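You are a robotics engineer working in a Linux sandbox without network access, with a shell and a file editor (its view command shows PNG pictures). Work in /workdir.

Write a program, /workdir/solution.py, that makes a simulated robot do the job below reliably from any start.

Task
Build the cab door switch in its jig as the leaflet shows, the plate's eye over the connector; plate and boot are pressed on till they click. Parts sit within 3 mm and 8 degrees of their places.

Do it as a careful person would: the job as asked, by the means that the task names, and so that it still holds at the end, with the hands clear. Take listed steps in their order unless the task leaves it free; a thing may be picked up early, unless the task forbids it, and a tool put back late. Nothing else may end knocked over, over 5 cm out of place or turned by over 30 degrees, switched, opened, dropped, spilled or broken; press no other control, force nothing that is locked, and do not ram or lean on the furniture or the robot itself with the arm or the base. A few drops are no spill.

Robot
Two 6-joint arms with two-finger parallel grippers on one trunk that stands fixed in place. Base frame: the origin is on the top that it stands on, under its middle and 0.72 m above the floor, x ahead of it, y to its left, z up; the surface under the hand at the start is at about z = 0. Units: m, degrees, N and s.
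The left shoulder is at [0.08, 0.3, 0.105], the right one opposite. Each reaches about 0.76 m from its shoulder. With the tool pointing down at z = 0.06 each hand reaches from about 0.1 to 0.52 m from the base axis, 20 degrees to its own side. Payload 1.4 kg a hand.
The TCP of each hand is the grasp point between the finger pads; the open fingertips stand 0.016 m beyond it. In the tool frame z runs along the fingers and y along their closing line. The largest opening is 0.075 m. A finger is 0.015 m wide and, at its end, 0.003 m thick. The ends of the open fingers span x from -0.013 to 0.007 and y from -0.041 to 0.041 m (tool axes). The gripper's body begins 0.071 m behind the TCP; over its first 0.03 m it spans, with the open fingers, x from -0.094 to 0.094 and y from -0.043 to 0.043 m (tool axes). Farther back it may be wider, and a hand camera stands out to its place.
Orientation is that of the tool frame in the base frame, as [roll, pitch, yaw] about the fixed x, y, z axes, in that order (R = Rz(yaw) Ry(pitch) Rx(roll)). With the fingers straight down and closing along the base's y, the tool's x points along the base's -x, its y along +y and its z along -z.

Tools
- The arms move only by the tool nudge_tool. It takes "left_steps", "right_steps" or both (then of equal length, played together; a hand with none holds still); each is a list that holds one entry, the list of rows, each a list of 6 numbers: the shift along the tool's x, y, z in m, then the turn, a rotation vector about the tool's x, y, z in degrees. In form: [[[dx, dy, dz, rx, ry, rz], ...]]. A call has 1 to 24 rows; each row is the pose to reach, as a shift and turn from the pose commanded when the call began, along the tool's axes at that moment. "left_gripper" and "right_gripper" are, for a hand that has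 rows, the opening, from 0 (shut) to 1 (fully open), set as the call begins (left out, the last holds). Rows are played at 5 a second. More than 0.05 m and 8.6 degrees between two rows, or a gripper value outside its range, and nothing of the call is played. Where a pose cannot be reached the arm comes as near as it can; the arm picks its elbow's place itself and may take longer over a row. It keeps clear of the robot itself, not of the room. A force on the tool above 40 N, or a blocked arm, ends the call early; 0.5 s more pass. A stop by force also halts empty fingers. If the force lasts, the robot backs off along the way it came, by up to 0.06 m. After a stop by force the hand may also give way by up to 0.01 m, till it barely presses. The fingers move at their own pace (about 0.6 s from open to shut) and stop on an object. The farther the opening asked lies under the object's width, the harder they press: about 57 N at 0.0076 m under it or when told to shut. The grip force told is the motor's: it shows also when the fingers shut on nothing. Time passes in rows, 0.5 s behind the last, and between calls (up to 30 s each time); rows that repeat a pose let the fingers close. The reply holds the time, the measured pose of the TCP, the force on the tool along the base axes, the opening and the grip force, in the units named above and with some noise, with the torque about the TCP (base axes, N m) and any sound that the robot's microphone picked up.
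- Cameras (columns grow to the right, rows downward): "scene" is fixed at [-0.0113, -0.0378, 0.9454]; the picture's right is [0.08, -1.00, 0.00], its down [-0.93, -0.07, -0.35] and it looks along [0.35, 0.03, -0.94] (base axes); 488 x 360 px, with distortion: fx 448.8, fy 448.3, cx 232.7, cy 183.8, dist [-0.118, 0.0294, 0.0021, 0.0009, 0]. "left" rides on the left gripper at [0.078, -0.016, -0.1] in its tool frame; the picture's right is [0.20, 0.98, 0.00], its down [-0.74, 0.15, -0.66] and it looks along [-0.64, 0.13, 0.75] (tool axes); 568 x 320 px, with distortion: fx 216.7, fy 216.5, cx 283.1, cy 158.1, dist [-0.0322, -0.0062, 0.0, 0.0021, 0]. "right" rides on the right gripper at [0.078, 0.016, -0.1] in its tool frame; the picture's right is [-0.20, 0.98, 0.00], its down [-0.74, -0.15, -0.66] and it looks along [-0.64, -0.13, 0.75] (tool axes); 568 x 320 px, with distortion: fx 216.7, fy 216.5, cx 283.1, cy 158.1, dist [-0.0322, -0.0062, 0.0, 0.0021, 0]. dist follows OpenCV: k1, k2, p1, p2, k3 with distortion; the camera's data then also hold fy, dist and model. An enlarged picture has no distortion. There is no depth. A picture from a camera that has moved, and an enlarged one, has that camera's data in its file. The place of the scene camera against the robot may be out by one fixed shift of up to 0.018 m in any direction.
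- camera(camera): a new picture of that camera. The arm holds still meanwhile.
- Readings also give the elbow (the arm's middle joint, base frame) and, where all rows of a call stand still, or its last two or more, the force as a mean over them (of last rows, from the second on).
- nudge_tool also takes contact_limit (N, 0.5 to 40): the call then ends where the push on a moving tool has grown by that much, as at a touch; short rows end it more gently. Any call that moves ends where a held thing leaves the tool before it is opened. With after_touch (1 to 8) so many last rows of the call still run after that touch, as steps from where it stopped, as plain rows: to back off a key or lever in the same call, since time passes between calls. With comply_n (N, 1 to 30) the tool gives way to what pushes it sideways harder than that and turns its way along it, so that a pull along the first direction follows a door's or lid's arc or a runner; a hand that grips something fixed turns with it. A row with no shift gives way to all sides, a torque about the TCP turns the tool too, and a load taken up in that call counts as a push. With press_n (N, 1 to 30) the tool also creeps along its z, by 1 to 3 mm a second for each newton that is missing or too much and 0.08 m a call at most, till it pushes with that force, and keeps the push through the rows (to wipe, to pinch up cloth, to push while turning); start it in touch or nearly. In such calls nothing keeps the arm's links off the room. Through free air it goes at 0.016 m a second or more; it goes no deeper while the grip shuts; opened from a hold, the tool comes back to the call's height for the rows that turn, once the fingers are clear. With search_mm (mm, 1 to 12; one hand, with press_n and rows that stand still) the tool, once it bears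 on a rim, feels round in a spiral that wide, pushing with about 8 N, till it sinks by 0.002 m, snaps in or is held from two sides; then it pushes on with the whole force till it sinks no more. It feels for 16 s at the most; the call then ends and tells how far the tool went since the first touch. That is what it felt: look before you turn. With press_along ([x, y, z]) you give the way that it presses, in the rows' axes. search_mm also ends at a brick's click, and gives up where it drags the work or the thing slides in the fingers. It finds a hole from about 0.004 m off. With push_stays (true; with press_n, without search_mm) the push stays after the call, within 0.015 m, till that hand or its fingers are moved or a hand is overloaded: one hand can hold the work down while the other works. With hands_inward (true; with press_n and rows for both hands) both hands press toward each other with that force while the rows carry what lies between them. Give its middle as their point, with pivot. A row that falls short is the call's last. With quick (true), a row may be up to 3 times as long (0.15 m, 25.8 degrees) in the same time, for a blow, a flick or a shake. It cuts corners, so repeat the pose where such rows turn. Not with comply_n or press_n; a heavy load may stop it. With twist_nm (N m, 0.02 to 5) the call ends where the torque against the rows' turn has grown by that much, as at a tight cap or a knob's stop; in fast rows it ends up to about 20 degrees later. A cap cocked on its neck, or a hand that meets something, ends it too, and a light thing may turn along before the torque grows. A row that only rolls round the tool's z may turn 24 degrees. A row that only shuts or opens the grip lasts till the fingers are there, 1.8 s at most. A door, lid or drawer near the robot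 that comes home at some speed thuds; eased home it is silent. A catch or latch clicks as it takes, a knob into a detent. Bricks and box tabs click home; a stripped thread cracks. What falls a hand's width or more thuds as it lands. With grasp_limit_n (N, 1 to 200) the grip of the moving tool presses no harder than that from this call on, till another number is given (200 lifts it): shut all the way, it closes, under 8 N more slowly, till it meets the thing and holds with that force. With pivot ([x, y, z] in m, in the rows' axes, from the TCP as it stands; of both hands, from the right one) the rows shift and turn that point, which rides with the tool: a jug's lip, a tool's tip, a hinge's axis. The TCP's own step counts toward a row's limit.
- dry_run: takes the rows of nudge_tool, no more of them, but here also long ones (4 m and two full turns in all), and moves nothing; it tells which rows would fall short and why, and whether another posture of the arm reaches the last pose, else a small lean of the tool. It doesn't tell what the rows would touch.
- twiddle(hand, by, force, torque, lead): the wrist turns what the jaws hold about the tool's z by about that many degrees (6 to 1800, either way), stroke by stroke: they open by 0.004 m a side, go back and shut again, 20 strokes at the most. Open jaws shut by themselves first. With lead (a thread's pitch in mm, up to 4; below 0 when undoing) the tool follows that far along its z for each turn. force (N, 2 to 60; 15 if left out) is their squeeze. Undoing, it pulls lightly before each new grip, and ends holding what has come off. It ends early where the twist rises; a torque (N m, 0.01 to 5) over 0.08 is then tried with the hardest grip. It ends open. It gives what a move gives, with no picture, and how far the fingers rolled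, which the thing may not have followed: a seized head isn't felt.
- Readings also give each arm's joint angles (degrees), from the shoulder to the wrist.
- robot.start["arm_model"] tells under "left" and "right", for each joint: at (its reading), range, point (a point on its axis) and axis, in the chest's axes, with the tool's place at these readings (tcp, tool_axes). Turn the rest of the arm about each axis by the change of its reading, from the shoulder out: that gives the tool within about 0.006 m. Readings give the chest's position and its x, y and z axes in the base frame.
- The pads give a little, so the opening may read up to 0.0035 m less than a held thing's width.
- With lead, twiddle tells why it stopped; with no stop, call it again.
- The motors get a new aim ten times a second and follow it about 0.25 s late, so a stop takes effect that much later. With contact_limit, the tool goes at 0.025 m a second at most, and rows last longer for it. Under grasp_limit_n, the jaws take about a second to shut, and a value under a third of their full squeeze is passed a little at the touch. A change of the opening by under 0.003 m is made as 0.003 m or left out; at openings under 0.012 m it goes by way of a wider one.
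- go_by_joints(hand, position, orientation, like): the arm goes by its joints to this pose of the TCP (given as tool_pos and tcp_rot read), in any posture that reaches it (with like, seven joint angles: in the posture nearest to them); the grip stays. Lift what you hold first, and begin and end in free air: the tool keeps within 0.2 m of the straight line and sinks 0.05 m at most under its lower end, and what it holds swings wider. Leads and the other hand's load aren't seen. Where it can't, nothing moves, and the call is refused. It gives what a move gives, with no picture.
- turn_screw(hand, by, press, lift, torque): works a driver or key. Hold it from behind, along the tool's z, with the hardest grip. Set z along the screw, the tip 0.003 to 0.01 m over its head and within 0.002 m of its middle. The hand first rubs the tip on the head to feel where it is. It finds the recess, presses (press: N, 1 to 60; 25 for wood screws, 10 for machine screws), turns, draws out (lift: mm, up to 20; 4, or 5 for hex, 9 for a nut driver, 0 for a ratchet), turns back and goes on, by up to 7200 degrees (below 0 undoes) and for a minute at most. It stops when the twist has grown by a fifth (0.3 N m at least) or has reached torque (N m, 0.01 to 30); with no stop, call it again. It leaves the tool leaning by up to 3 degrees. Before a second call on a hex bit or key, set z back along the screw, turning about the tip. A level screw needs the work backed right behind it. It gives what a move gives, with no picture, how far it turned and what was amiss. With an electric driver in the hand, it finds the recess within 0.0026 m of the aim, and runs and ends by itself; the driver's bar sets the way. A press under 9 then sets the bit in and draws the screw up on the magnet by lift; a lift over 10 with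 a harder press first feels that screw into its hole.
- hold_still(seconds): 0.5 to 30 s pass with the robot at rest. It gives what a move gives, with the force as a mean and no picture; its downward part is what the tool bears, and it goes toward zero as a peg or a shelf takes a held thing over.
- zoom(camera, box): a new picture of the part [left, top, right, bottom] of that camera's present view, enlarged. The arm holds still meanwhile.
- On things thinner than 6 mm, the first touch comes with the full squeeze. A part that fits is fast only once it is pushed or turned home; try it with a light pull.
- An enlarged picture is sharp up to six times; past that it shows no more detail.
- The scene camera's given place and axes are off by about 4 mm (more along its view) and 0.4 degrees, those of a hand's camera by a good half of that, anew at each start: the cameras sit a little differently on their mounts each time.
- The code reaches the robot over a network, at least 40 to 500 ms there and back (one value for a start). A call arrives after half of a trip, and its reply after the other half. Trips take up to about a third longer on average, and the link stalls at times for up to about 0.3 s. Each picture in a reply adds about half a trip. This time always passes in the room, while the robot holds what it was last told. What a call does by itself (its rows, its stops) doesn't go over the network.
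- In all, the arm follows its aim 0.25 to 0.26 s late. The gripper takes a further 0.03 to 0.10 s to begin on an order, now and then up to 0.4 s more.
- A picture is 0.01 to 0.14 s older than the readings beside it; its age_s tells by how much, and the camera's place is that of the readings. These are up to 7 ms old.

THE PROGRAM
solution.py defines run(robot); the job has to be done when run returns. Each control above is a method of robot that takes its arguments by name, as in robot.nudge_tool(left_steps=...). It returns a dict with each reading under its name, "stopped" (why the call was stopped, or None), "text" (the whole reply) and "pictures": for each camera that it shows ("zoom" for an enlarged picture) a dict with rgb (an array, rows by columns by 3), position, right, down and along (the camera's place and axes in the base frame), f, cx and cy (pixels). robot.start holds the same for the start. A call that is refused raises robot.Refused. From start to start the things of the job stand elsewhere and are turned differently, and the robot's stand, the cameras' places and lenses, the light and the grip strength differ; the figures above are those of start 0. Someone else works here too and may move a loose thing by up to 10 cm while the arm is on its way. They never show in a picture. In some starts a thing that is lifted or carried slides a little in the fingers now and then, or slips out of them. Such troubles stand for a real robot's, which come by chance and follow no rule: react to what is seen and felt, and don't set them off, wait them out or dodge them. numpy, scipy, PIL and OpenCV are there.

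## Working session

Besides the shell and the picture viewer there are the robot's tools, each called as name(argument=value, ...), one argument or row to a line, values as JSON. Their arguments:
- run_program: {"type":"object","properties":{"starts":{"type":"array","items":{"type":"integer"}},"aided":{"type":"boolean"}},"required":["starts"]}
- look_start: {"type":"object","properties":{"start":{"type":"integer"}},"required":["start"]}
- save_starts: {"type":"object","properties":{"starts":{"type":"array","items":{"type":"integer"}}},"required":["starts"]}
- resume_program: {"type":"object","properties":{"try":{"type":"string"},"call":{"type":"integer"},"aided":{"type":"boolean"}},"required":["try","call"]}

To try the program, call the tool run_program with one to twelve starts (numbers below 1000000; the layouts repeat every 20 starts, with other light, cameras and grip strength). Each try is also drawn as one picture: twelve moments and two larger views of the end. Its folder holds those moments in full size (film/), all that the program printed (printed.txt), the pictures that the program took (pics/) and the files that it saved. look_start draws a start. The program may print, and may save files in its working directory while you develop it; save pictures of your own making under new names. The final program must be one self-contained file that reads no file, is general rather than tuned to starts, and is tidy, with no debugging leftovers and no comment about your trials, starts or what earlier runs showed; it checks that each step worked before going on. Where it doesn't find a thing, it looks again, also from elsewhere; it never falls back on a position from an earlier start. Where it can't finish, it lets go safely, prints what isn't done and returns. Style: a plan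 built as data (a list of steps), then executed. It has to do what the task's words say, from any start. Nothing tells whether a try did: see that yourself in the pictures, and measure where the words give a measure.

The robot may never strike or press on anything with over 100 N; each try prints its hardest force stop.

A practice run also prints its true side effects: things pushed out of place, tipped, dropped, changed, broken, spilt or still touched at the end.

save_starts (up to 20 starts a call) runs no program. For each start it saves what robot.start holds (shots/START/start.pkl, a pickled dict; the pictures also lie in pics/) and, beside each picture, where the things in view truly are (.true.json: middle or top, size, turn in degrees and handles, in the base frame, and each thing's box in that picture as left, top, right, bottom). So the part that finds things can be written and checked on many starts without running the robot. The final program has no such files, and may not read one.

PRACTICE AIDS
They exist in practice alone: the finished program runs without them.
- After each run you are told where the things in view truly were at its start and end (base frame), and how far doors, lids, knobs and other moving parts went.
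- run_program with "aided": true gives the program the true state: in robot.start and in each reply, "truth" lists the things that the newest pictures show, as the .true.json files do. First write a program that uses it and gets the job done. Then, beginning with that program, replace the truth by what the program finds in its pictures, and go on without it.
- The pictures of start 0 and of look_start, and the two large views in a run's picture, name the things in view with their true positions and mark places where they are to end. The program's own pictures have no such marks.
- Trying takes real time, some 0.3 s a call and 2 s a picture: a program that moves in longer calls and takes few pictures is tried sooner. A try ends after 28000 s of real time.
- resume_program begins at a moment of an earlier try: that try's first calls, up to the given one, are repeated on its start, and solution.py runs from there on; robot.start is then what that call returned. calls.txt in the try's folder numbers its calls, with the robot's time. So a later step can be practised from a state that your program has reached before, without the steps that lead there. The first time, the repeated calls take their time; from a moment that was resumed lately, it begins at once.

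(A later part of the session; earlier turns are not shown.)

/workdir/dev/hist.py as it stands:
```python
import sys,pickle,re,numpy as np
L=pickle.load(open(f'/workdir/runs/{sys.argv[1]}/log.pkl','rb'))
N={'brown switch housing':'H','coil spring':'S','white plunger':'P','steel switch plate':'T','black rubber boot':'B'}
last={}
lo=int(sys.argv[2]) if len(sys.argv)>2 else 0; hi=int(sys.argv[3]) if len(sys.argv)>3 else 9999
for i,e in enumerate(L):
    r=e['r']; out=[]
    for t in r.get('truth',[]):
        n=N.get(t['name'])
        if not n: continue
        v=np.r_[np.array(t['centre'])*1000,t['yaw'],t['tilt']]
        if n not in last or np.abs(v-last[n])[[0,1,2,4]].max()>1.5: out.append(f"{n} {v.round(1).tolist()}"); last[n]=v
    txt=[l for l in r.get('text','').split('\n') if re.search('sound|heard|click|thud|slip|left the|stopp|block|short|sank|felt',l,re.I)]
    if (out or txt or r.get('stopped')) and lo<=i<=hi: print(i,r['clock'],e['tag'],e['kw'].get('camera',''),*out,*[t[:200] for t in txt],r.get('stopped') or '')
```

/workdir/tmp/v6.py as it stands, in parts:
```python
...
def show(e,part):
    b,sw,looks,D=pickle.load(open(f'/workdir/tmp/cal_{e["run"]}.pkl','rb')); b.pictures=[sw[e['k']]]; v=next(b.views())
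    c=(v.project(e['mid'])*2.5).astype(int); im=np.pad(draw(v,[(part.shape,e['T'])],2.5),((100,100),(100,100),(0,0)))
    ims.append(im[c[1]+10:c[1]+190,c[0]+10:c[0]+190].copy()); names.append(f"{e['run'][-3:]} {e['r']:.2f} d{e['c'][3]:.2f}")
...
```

View /workdir/runs/016_start102/film.png

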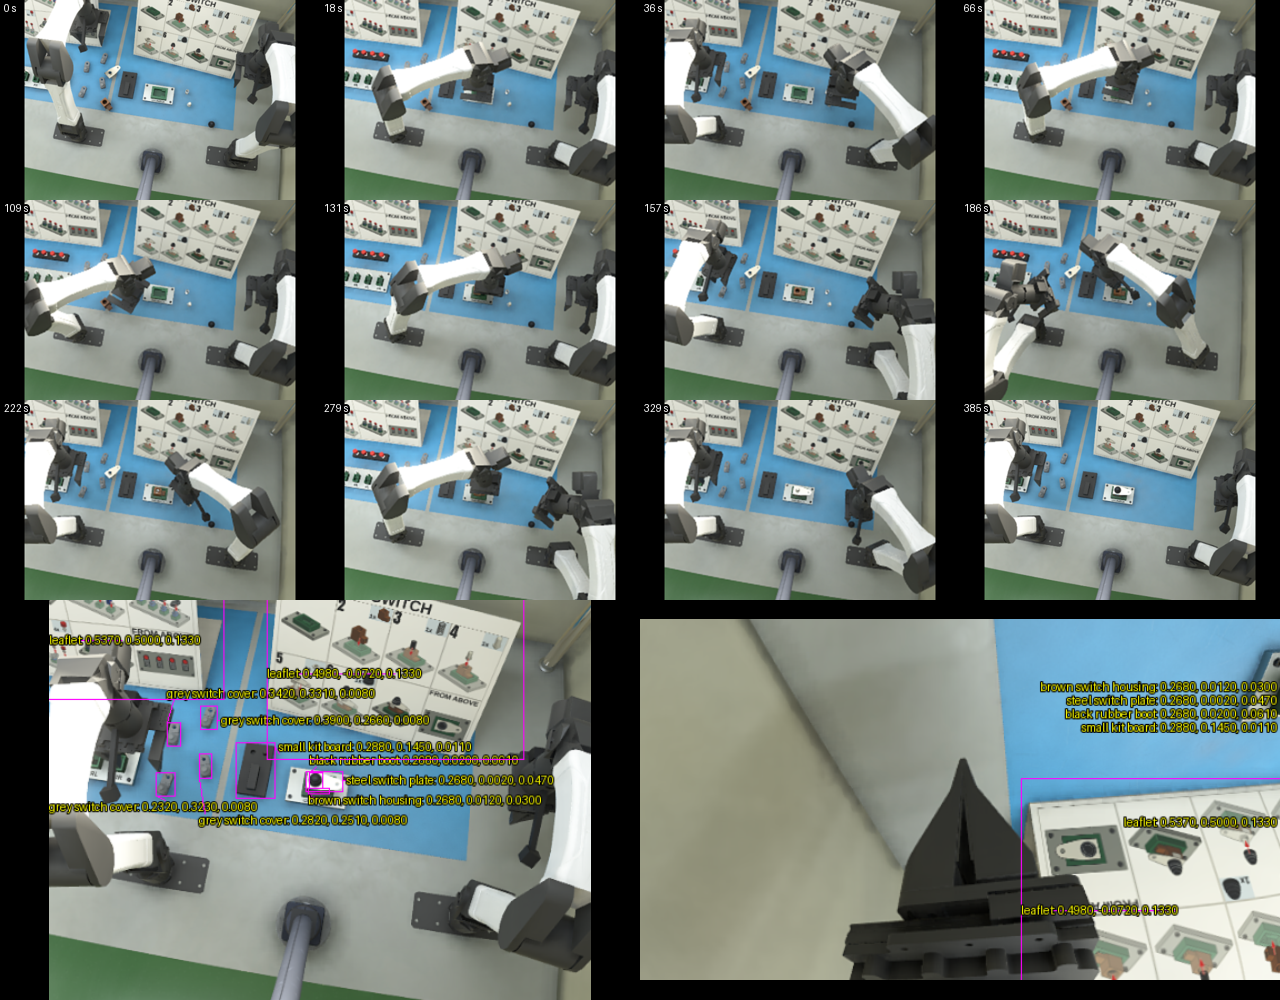

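```bash
cd /workdir && cat > dev/show.sh <<'EOF'
#!/bin/bash
# show.sh RUN : short print
sed 's/np.float64//g' /workdir/runs/$1/printed.txt | cut -c1-${2:-170} | grep -v '    track\|at grasp\|    jig\|  miss\|    press\|watch\|^right_tool\|^left_tool'
EOF
chmod +x dev/show.sh; dev/show.sh 016_start110 150 | head -90; for s in 102 110 116; do python3 dev/hist.py 016_start$s | grep -i 'stop\|short\|heard' | cut -c1-200; done
```

```text
find the jig 0.0 0.0
measure the arms against the jig 48.3 30.9
find the parts 72.1 90.9
  candidates housing [((0.66), [171.0, -44.0, -1.0], 0), ((0.41), [172.0, -44.0, -1.0], 2)]
  candidates spring [((0.73), [429.0, 240.0, -3.0], 1), ((0.53), [283.0, 38.0, 7.0], 90)]
  candidates plunger [((0.83), [404.0, -0.0, 1.0], 1), ((0.29), [277.0, 307.0, 1.0], 3)]
  candidates plate [((0.71), [331.0, -47.0, 11.0], 12), ((0.36), [296.0, 111.0, 11.0], 7)]
  candidates boot [((0.8), [400.0, -50.0, -3.0], 2)]
put the housing into the pocket 72.1 90.9
  examine housing []
  the housing is not where it was seen
  candidates housing [((0.0), [138.0, -117.0, 36.0], 179), ((0.0), [138.0, -117.0, -0.0], 1)]
  candidates housing [((0.59), [136.0, -118.0, -3.0], 1), ((0.55), [136.0, -117.0, 33.0], 179)]
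  candidates housing []
  candidates housing []
  candidates housing []
  candidates housing []
  candidates housing [((0.59), [136.0, -118.0, -3.0], 1), ((0.55), [136.0, -117.0, 33.0], 179)]
  examine housing [((0.72), [137.0, -117.0, 4.0], 1, -174), ((0.63), [137.0, -116.0, 39.0], 179, -174)]
  examine housing [((0.78), [137.0, -116.0, 4.0], 1, -174), ((0.66), [137.0, -116.0, 39.0], 179, -174)]
grasp housing left 0.16 [ 137. -116.   43.] tilt 0 head -84
  opening 27.1 33.0
  fit housing 0.73 513 [(0.73), (0.73)] [-0.4 -0.3  0.5 -0.1  0.7  0.3]
  fit housing 0.7 515 [(0.7), (0.7)] [-0.   0.   0.1  0.1 -0.2 -0.1]
  dipped [-1.4  0.7 -7.4  0.7  0.8  0. ] [-0.4  0.7 -0.4]
  lowered [-0.2 -0.2  1.5  0.1 -0.  -0.2] [ 1.4 -0.5 -0.5]
  fit housing 0.67 548 [(0.67), (0.67)] [ 0.1 -0.5  0.7 -0.  -0.3 -0.1]
sits housing [ 0.1 -0.5  0.7 -0.  -0.3 -0.1] False
put the spring into the bore 220.5 236.2
  examine spring [((0.66), [425.0, 240.0, -3.0], 0, 0), ((0.42), [417.0, 231.0, 5.0], 91, -133)]
  examine spring [((0.76), [424.0, 239.0, -2.0], 0, 0), ((0.29), [417.0, 231.0, 5.0], 91, -133)]
grasp spring left 0.02 [424. 239.  30.] tilt 0 head 0
  opening 13.2 13.9
  fit spring 0.69 83 [0.69, 0.52] [ 0.7 -0.   0.6  0.1 -0.3  0. ]
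  fit spring 0.67 87 [0.67, 0.51] [-0.1  0.1 -0.7  1.9  2.5 -0. ]
  fit spring 0.68 84 [0.68, 0.52] [-0.1  0.1  0.6 -0.4 -0.2 -0. ]
  dipped [-1.6  1.6 -8.2  0.6  1.4  0. ] [-1.   1.3  0.6]
  lowered [ 0.9  0.1  0.8  0.1 -0.1 -0.1] [ 1.4 -0.1  1.1]
  fit spring 0.73 11 [0.0, 0.0] [-0.2  0.   5.4 -0.1 -0.2 -0. ]
sits spring [-0.2  0.   5.4 -0.1 -0.2 -0. ] False
put the plunger on the spring 280.5 296.5
  examine plunger [((0.78), [403.0, -1.0, 2.0], 1, 0)]
  examine plunger [((0.84), [402.0, -1.0, 3.0], 1, 0)]
grasp plunger left 0.13 [402.  -1.  37.] tilt 0 head 15
  opening 11.0 9.4
  fit plunger 0.6 170 [0.6, 0.56] [ 0.6  0.3 -2.3  0.2 -0.2  0. ]
  fit plunger 0.63 169 [0.63, 0.59] [ 0.2 -0.1 -0.1 -0.2 -0.6  0. ]
  fit plunger 0.42 172 [0.42, 0.39] [-0.6  0.3  0.5  0.7  0.4  0. ]
  fit plunger 0.57 171 [0.57, 0.53] [ 0.6 -0.2 -0.4 -0.  -0.4  0. ]
  fit plunger 0.61 171 [0.61, 0.57] [-0.2  0.  -0.1  0.   1.  -0. ]
  dipped [-2.5  0.7 -7.3  0.9  2.3  0. ] [-0.5 -0.1  0.9]
  lowered [ 0.1  0.2  0.6  0.1  0.  -0.1] [ 1.5 -0.9 -1. ]
  fit plunger 0.68 116 [0.59, 0.59] [-0.1 -0.   1.   0.1  0.   0. ]
sits plunger [-0.1 -0.   1.   0.1  0.   0. ] False
put the plate on, its eye over the connector 339.6 362.9
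  examine plate [((0.68), [327.0, -47.0, 16.0], 14, -74), ((0.57), [332.0, -48.0, 10.0], 170, -80)]
  examine plate [((0.78), [330.0, -48.0, 13.0], 11, -78), ((0.63), [330.0, -48.0, 15.0], 169, -78)]
grasp plate left 0.19 [330. -47.  22.] tilt 1 head -79
  opening 33.0 43.4
  fit plate 0.73 473 [0.73, 0.73] [ 0.1 -0.1  0.3 -0.7  0.4 -1.2]
  fit plate 0.73 470 [0.73, 0.73] [-0.1  0.1  0.  -0.2  0.3  0.1]
  dipped [-1.   0.8 -5.5  0.9  1.2  0. ] [ 0.3  0.3 -0.1]
  lowered [ 0.9  0.3  1.5  0.1 -0.   0.2] [ 0.9 -0.9  2.4]
  lowered [ 0.1 -0.2  1.3 -0.  -0.2 -0. ] [ 0.3 -0.7  2.5]
  fit plate 0.84 585 [0.78, 0.82] [-0.1 -0.3  0.7  0.1 -0.3 -0.1]
sits plate [-0.1 -0.3  0.7  0.1 -0.3 -0.1] True
press the plate till it clicks 411.3 436.1
put the boot on 411.3 436.1
  examine boot [((0.69), [396.0, -50.0, -1.0], 2, 0), ((0.38), [386.0, -49.0, 10.0], 105, 175)]
  examine boot [((0.76), [394.0, -49.0, -2.0], 2, 0), ((0.42), [388.0, -55.0, 9.0], 106, -137)]
grasp boot right 0.59 [393. -51.  18.] tilt 12 head 45
  opening 20.5 6.3
  fit boot 0.5 145 [0.5, 0.21] [ 0.7 -0.9  0.2 -0.8  2.1  0. ]
  fit boot 0.48 142 [0.48, 0.18] [-0.3 -0.8  0.4 -1.1  0.4 -0. ]
  dipped [-0.4 -2.  -7.7 -2.2  1.2 -0. ] [-1.1 -1.1  0.5]
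  lowered [-0.5  0.3  0.8 -0.2  0.   0. ] [0.6 1.6 2. ]
  fit boot 0.61 300 [0.47, 0.5] [-0.3  1.2  1.5 -0.5  0.8  0. ]
sits boot [-0.3  1.2  1.5 -0.5  0.8  0. ] False
press the boot till it clicks 496.2 483.0
  touch [ 1.2  0.2  4.1  0.3 -0.4 -0.3] [0.9 1.4 0.3]
  fit boot 0.51 215 [0.28, 0.23] [ 1.4 -1.1 -4.6 -0.6  1.1  0. ]
pressed boot [ 1.4 -1.1 -4.6 -0.6  1.1  0. ] True
take the hands away 519.9 483.0
The switch is built.
calls 259 pics 111 cpu 57 True
169 299.6 nudge_tool  heard: snap 
212 371.0 nudge_tool  heard: snap 
165 311.7 nudge_tool  T [318.0, -48.0, 47.0, -90.0, 0.0] heard: snap 
209 378.8 nudge_tool  B [318.0, -30.0, 61.0, -69.0, 0.0] heard: snap Traceback (most recent call last):
  File "/workdir/dev/hist.py", line 14, in <module>
    if (out or txt or r.get('stopped')) and lo<=i<=hi: print(i,r['clock'],e['tag'],e['kw'].get('camera',''),*out,*[t[:200] for t in txt],r.get('stopped') or '')
                                                               ~^^^^^^^^^
KeyError: 'clock'
```

```bash
cd /workdir && for s in 102 116; do dev/show.sh 016_start$s 150 | grep 'fit\|sits\|candid\|dipp\|^  the\|grasp'; done; grep -h '  miss' runs/016_start1{02,10,16}/printed.txt | wc -l;  grep -h '    press' runs/016_start1{02,10,16}/printed.txt | grep -B3 True | cut -c1-80 | head -40
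```

```text
  candidates housing [((0.66), [194.0, 219.0, 1.0], 0), ((0.47), [195.0, 219.0, 2.0], 1)]
  candidates spring [((0.88), [292.0, -95.0, -2.0], 1), ((0.39), [236.0, 13.0, 9.0], 89)]
  candidates plunger [((0.79), [241.0, -111.0, 1.0], 2), ((0.38), [260.0, 252.0, -1.0], 2)]
  candidates plate [((0.64), [324.0, 228.0, 8.0], 13), ((0.38), [249.0, 61.0, 12.0], 6)]
  candidates boot [((0.72), [175.0, -206.0, -2.0], 3)]
grasp housing left 0.17 [195. 218.  39.] tilt 1 head -130
  fit housing 0.63 423 [(0.63), (0.63)] [-0.5 -0.6  0.9  1.3  0.6  0.7]
  fit housing 0.64 431 [(0.64), (0.64)] [ 0.1 -0.2 -0.1 -1.4  0.1 -0.1]
  fit housing 0.64 431 [(0.64), (0.64)] [ 0.  -0.1 -0.2 -0.1  0.  -0.2]
  dipped [ 0.   0.6 -6.7  0.5  0.6  0.1] [-0.3  0.7 -1.3]
  fit housing 0.7 461 [(0.7), (0.7)] [-0.5 -0.8  0.5 -0.6  0.5 -0.8]
sits housing [-0.5 -0.8  0.5 -0.6  0.5 -0.8] False
grasp spring right 0.06 [292. -94.  30.] tilt 0 head 45
  fit spring 0.66 82 [0.66, 0.48] [ 1.1  1.5  1.9 -0.6  1.   0. ]
  fit spring 0.69 78 [0.69, 0.49] [ 0.2 -0.2  0.1 -0.1  0.8  0. ]
  dipped [-0.9 -1.3 -5.4 -0.9  1.1 -0. ] [ 0.1 -0.1  0.3]
  fit spring 0.44 34 [0.0, 0.0] [0.2 0.3 5.5 0.1 0.3 0. ]
sits spring [0.2 0.3 5.5 0.1 0.3 0. ] False
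grasp plunger right 0.06 [ 241. -109.   34.] tilt 0 head 45
  fit plunger 0.66 161 [0.66, 0.59] [ 1.   0.9  0.3 -0.6  0.6 -0. ]
  fit plunger 0.6 158 [0.6, 0.54] [-0.  -0.   0.2  0.3 -0.3 -0. ]
  dipped [-0.1 -1.5 -5.8 -0.7  0.2 -0. ] [-1.  -0.4 -0.7]
  fit plunger 0.86 113 [0.75, 0.75] [-0.3  0.2  1.1  0.2 -0.6  0. ]
sits plunger [-0.3  0.2  1.1  0.2 -0.6  0. ] False
grasp plate left 0.07 [321. 228.  21.] tilt 0 head -37
  fit plate 0.78 502 [0.78, 0.78] [-0.1 -0.5  2.4 -0.6  0.2  0.2]
  fit plate 0.73 474 [0.73, 0.73] [-0.   0.2  0.1 -0.2 -0.  -0. ]
  fit plate 0.76 471 [0.76, 0.76] [-0.  -0.1 -0.   0.   0.1 -0. ]
  fit plate 0.73 473 [0.73, 0.73] [-0.  -0.1 -0.1  0.   0.3  0.1]
  dipped [ 0.   1.7 -7.2  1.2  1.3  0.3] [-0.2  0.3 -0.9]
  fit plate 0.84 585 [0.79, 0.83] [ 0.2  0.1  0.7 -0.   0.  -0.4]
sits plate [ 0.2  0.1  0.7 -0.   0.  -0.4] True
grasp boot right 0.16 [ 176. -204.   20.] tilt 0 head 0
  fit boot 0.49 142 [0.49, 0.17] [-1.2  0.   1.3 -1.6  1.5 -0. ]
  fit boot 0.46 148 [0.46, 0.0] [-0.6  0.2  0.4  0.5  0.2  0. ]
  dipped [-0.7 -1.2 -6.  -0.5  0.6 -0. ] [-1.  -1.8 -1.2]
  fit boot 0.64 310 [0.57, 0.54] [ 0.5 -0.1  2.2 -0.9  0.6 -0. ]
sits boot [ 0.5 -0.1  2.2 -0.9  0.6 -0. ] False
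  fit boot 0.62 310 [0.54, 0.49] [ 0.3  0.2  1.  -0.2 -0.2 -0. ]
  candidates housing [((0.54), [193.0, -132.0, 0.0], 1), ((0.49), [193.0, -131.0, -0.0], 1)]
  candidates spring [((0.81), [250.0, -124.0, 0.0], 0), ((0.61), [248.0, -144.0, 5.0], 89)]
  candidates plunger [((0.8), [228.0, 8.0, 2.0], 1), ((0.39), [273.0, 214.0, 0.0], 0)]
  candidates plate [((0.59), [382.0, 199.0, 10.0], 12), ((0.44), [302.0, 14.0, 11.0], 178)]
  candidates boot [((0.81), [388.0, -9.0, -5.0], 4), ((0.2), [293.0, 116.0, -1.0], 2)]
grasp housing right 0.12 [ 192. -130.   40.] tilt 0 head 79
  fit housing 0.6 425 [(0.6), (0.6)] [ 0.1  1.1  1.  -0.1  0.   0.2]
  fit housing 0.56 425 [(0.56), (0.56)] [-0.1  0.1 -0.1  0.1  0.4 -0. ]
  dipped [-1.3 -1.4 -7.  -0.9  1.1  0.1] [-0.2 -1.  -0.6]
  fit housing 0.59 478 [(0.59), (0.59)] [-0.2 -0.1  0.1  0.1  0.8  0.1]
sits housing [-0.2 -0.1  0.1  0.1  0.8  0.1] False
  the spring is not where it was seen
  candidates spring [((0.74), [222.0, -32.0, -1.0], 1), ((0.33), [385.0, -11.0, -1.0], 1)]
grasp spring right 0.09 [223. -31.  30.] tilt 0 head 75
  fit spring 0.65 80 [0.65, 0.38] [-0.4 -0.7  4.1 -0.5  2.4 -0. ]
  fit spring 0.72 79 [0.72, 0.41] [-0.1 -0.1  0.1  0.4  0.3  0. ]
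  dipped [-1.4 -1.7 -7.2 -0.7  1.4  0. ] [-0.4  0.3 -0.3]
  fit spring 0.47 58 [(0.14), (0.0)] [-0.9 -0.1  9.2 -0.  -1.2 -0. ]
sits spring [-0.9 -0.1  9.2 -0.  -1.2 -0. ] False
grasp plunger right 0.1 [227.   9.  39.] tilt 0 head 60
  fit plunger 0.59 143 [0.59, 0.43] [ 0.2 -0.   2.2 -1.2  1.6 -0. ]
  fit plunger 0.61 142 [0.61, 0.44] [-0.   0.   0.2  0.2  0.   0. ]
  dipped [-1.4 -2.2 -5.5 -0.8  0.8 -0. ] [ 0.1 -1.3  0.3]
  fit plunger 0.86 116 [0.76, 0.76] [ 0.8  0.5  1.2 -0.1  0.1  0. ]
sits plunger [ 0.8  0.5  1.2 -0.1  0.1  0. ] False
grasp plate left 2.84 [381. 199.  18.] tilt 1 head -132
  fit plate 0.71 448 [0.71, 0.71] [ 0.1  0.3  0.5 -0.7  2.5  1.4]
  fit plate 0.71 447 [0.71, 0.7] [-0.   0.2  0.2  0.1 -0.1  0.1]
  dipped [-0.9  1.7 -6.8  0.9  0.7  0.3] [-1.2  0.4  0.3]
  fit plate 0.82 583 [0.75, 0.79] [ 0.  -0.3  0.6 -0.  -0.1  0. ]
sits plate [ 0.  -0.3  0.6 -0.  -0.1  0. ] True
grasp boot right 0.49 [386.  -6.  18.] tilt 0 head 45
  fit boot 0.47 156 [0.47, 0.19] [-1.3 -2.1  1.2  0.1  1.7 -0. ]
  fit boot 0.45 157 [0.45, 0.18] [ 0.2 -0.3  0.  -0.1 -0.5 -0. ]
  dipped [-1.7 -1.8 -6.7 -1.3  0.5 -0. ] [ 0.1 -1.2  0.2]
  fit boot 0.65 303 [0.55, 0.54] [-0.4  0.1  1.9  0.4  1.2  0. ]
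sits boot [-0.4  0.1  1.9  0.4  1.2  0. ] False
  fit boot 0.62 310 [0.49, 0.49] [-0.5  0.2  0.9 -0.2  0.3  0. ]
63
    press 8.0 [-0.2  0.2  8.5] [ 0.   0.7 -1. ] False
    press 12.0 [ 0.6 -0.6 13.7] [ 0.1  1.2 -1.6] False
    press 16.0 [ 0.6  0.4 16.6] [ 0.   1.1 -2.3] False
    press 20.0 [ 0.3 -0.1 18.1] [-0.7  1.3 -3.6] True
    press 4.0 [-0.2 -0.2  6.4] [-0.3 -0.3 -0.7] False
    press 8.0 [ 0.4 -0.2  9.4] [-0.3 -0.3 -1.2] False
    press 12.0 [ 1.1 -0.6 14.5] [-0.1 -0.4 -1.7] False
    press 16.0 [ 0.9  0.6 16.2] [-0.2  0.2 -3.2] True
--
    press 12.0 [ 0.2  1.5 12.6] [-1.2  0.3 -1.5] False
    press 16.0 [ 1.5 -0.3 17.7] [-1.7  0.1 -1.8] False
    press 20.0 [ 0.9 -1.1 20.1] [-1.9  0.1 -2.6] False
    press 24.0 [-0.3 -0.9 22.6] [-2.4  0.7 -4.1] True
--
    press 8.0 [-0.3 -0.5  6.2] [-0.4 -0.7 -1.8] False
    press 12.0 [ 0.5  0.  11.3] [ 0.1 -1.4 -2.6] False
    press 16.0 [ 0.5  1.2 13.2] [ 0.1 -1.5 -3.3] False
    press 20.0 [ 0.7  0.6 17.5] [ 0.2 -1.8 -5. ] True
--
    press 12.0 [ 0.7  0.2 10.6] [-0.5  1.1 -1.7] False
    press 16.0 [ 1.  -0.6 14.2] [ 0.   1.8 -2.5] False
    press 20.0 [-0.2 -0.5 17.4] [-0.1  1.8 -3.5] False
    press 24.0 [ 0.8 -1.  21.3] [-0.6  2.3 -4.8] True
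    press 4.0 [1.  1.1 8.9] [-0.  -0.1 -1. ] False
    press 8.0 [-0.2  0.   9. ] [ 0.1 -0.1 -1.5] False
    press 12.0 [-1.  -0.6 13.5] [ 0.1 -0.3 -2.1] False
    press 16.0 [-0.7  0.  15.7] [ 0.4 -0.  -3.3] True
```

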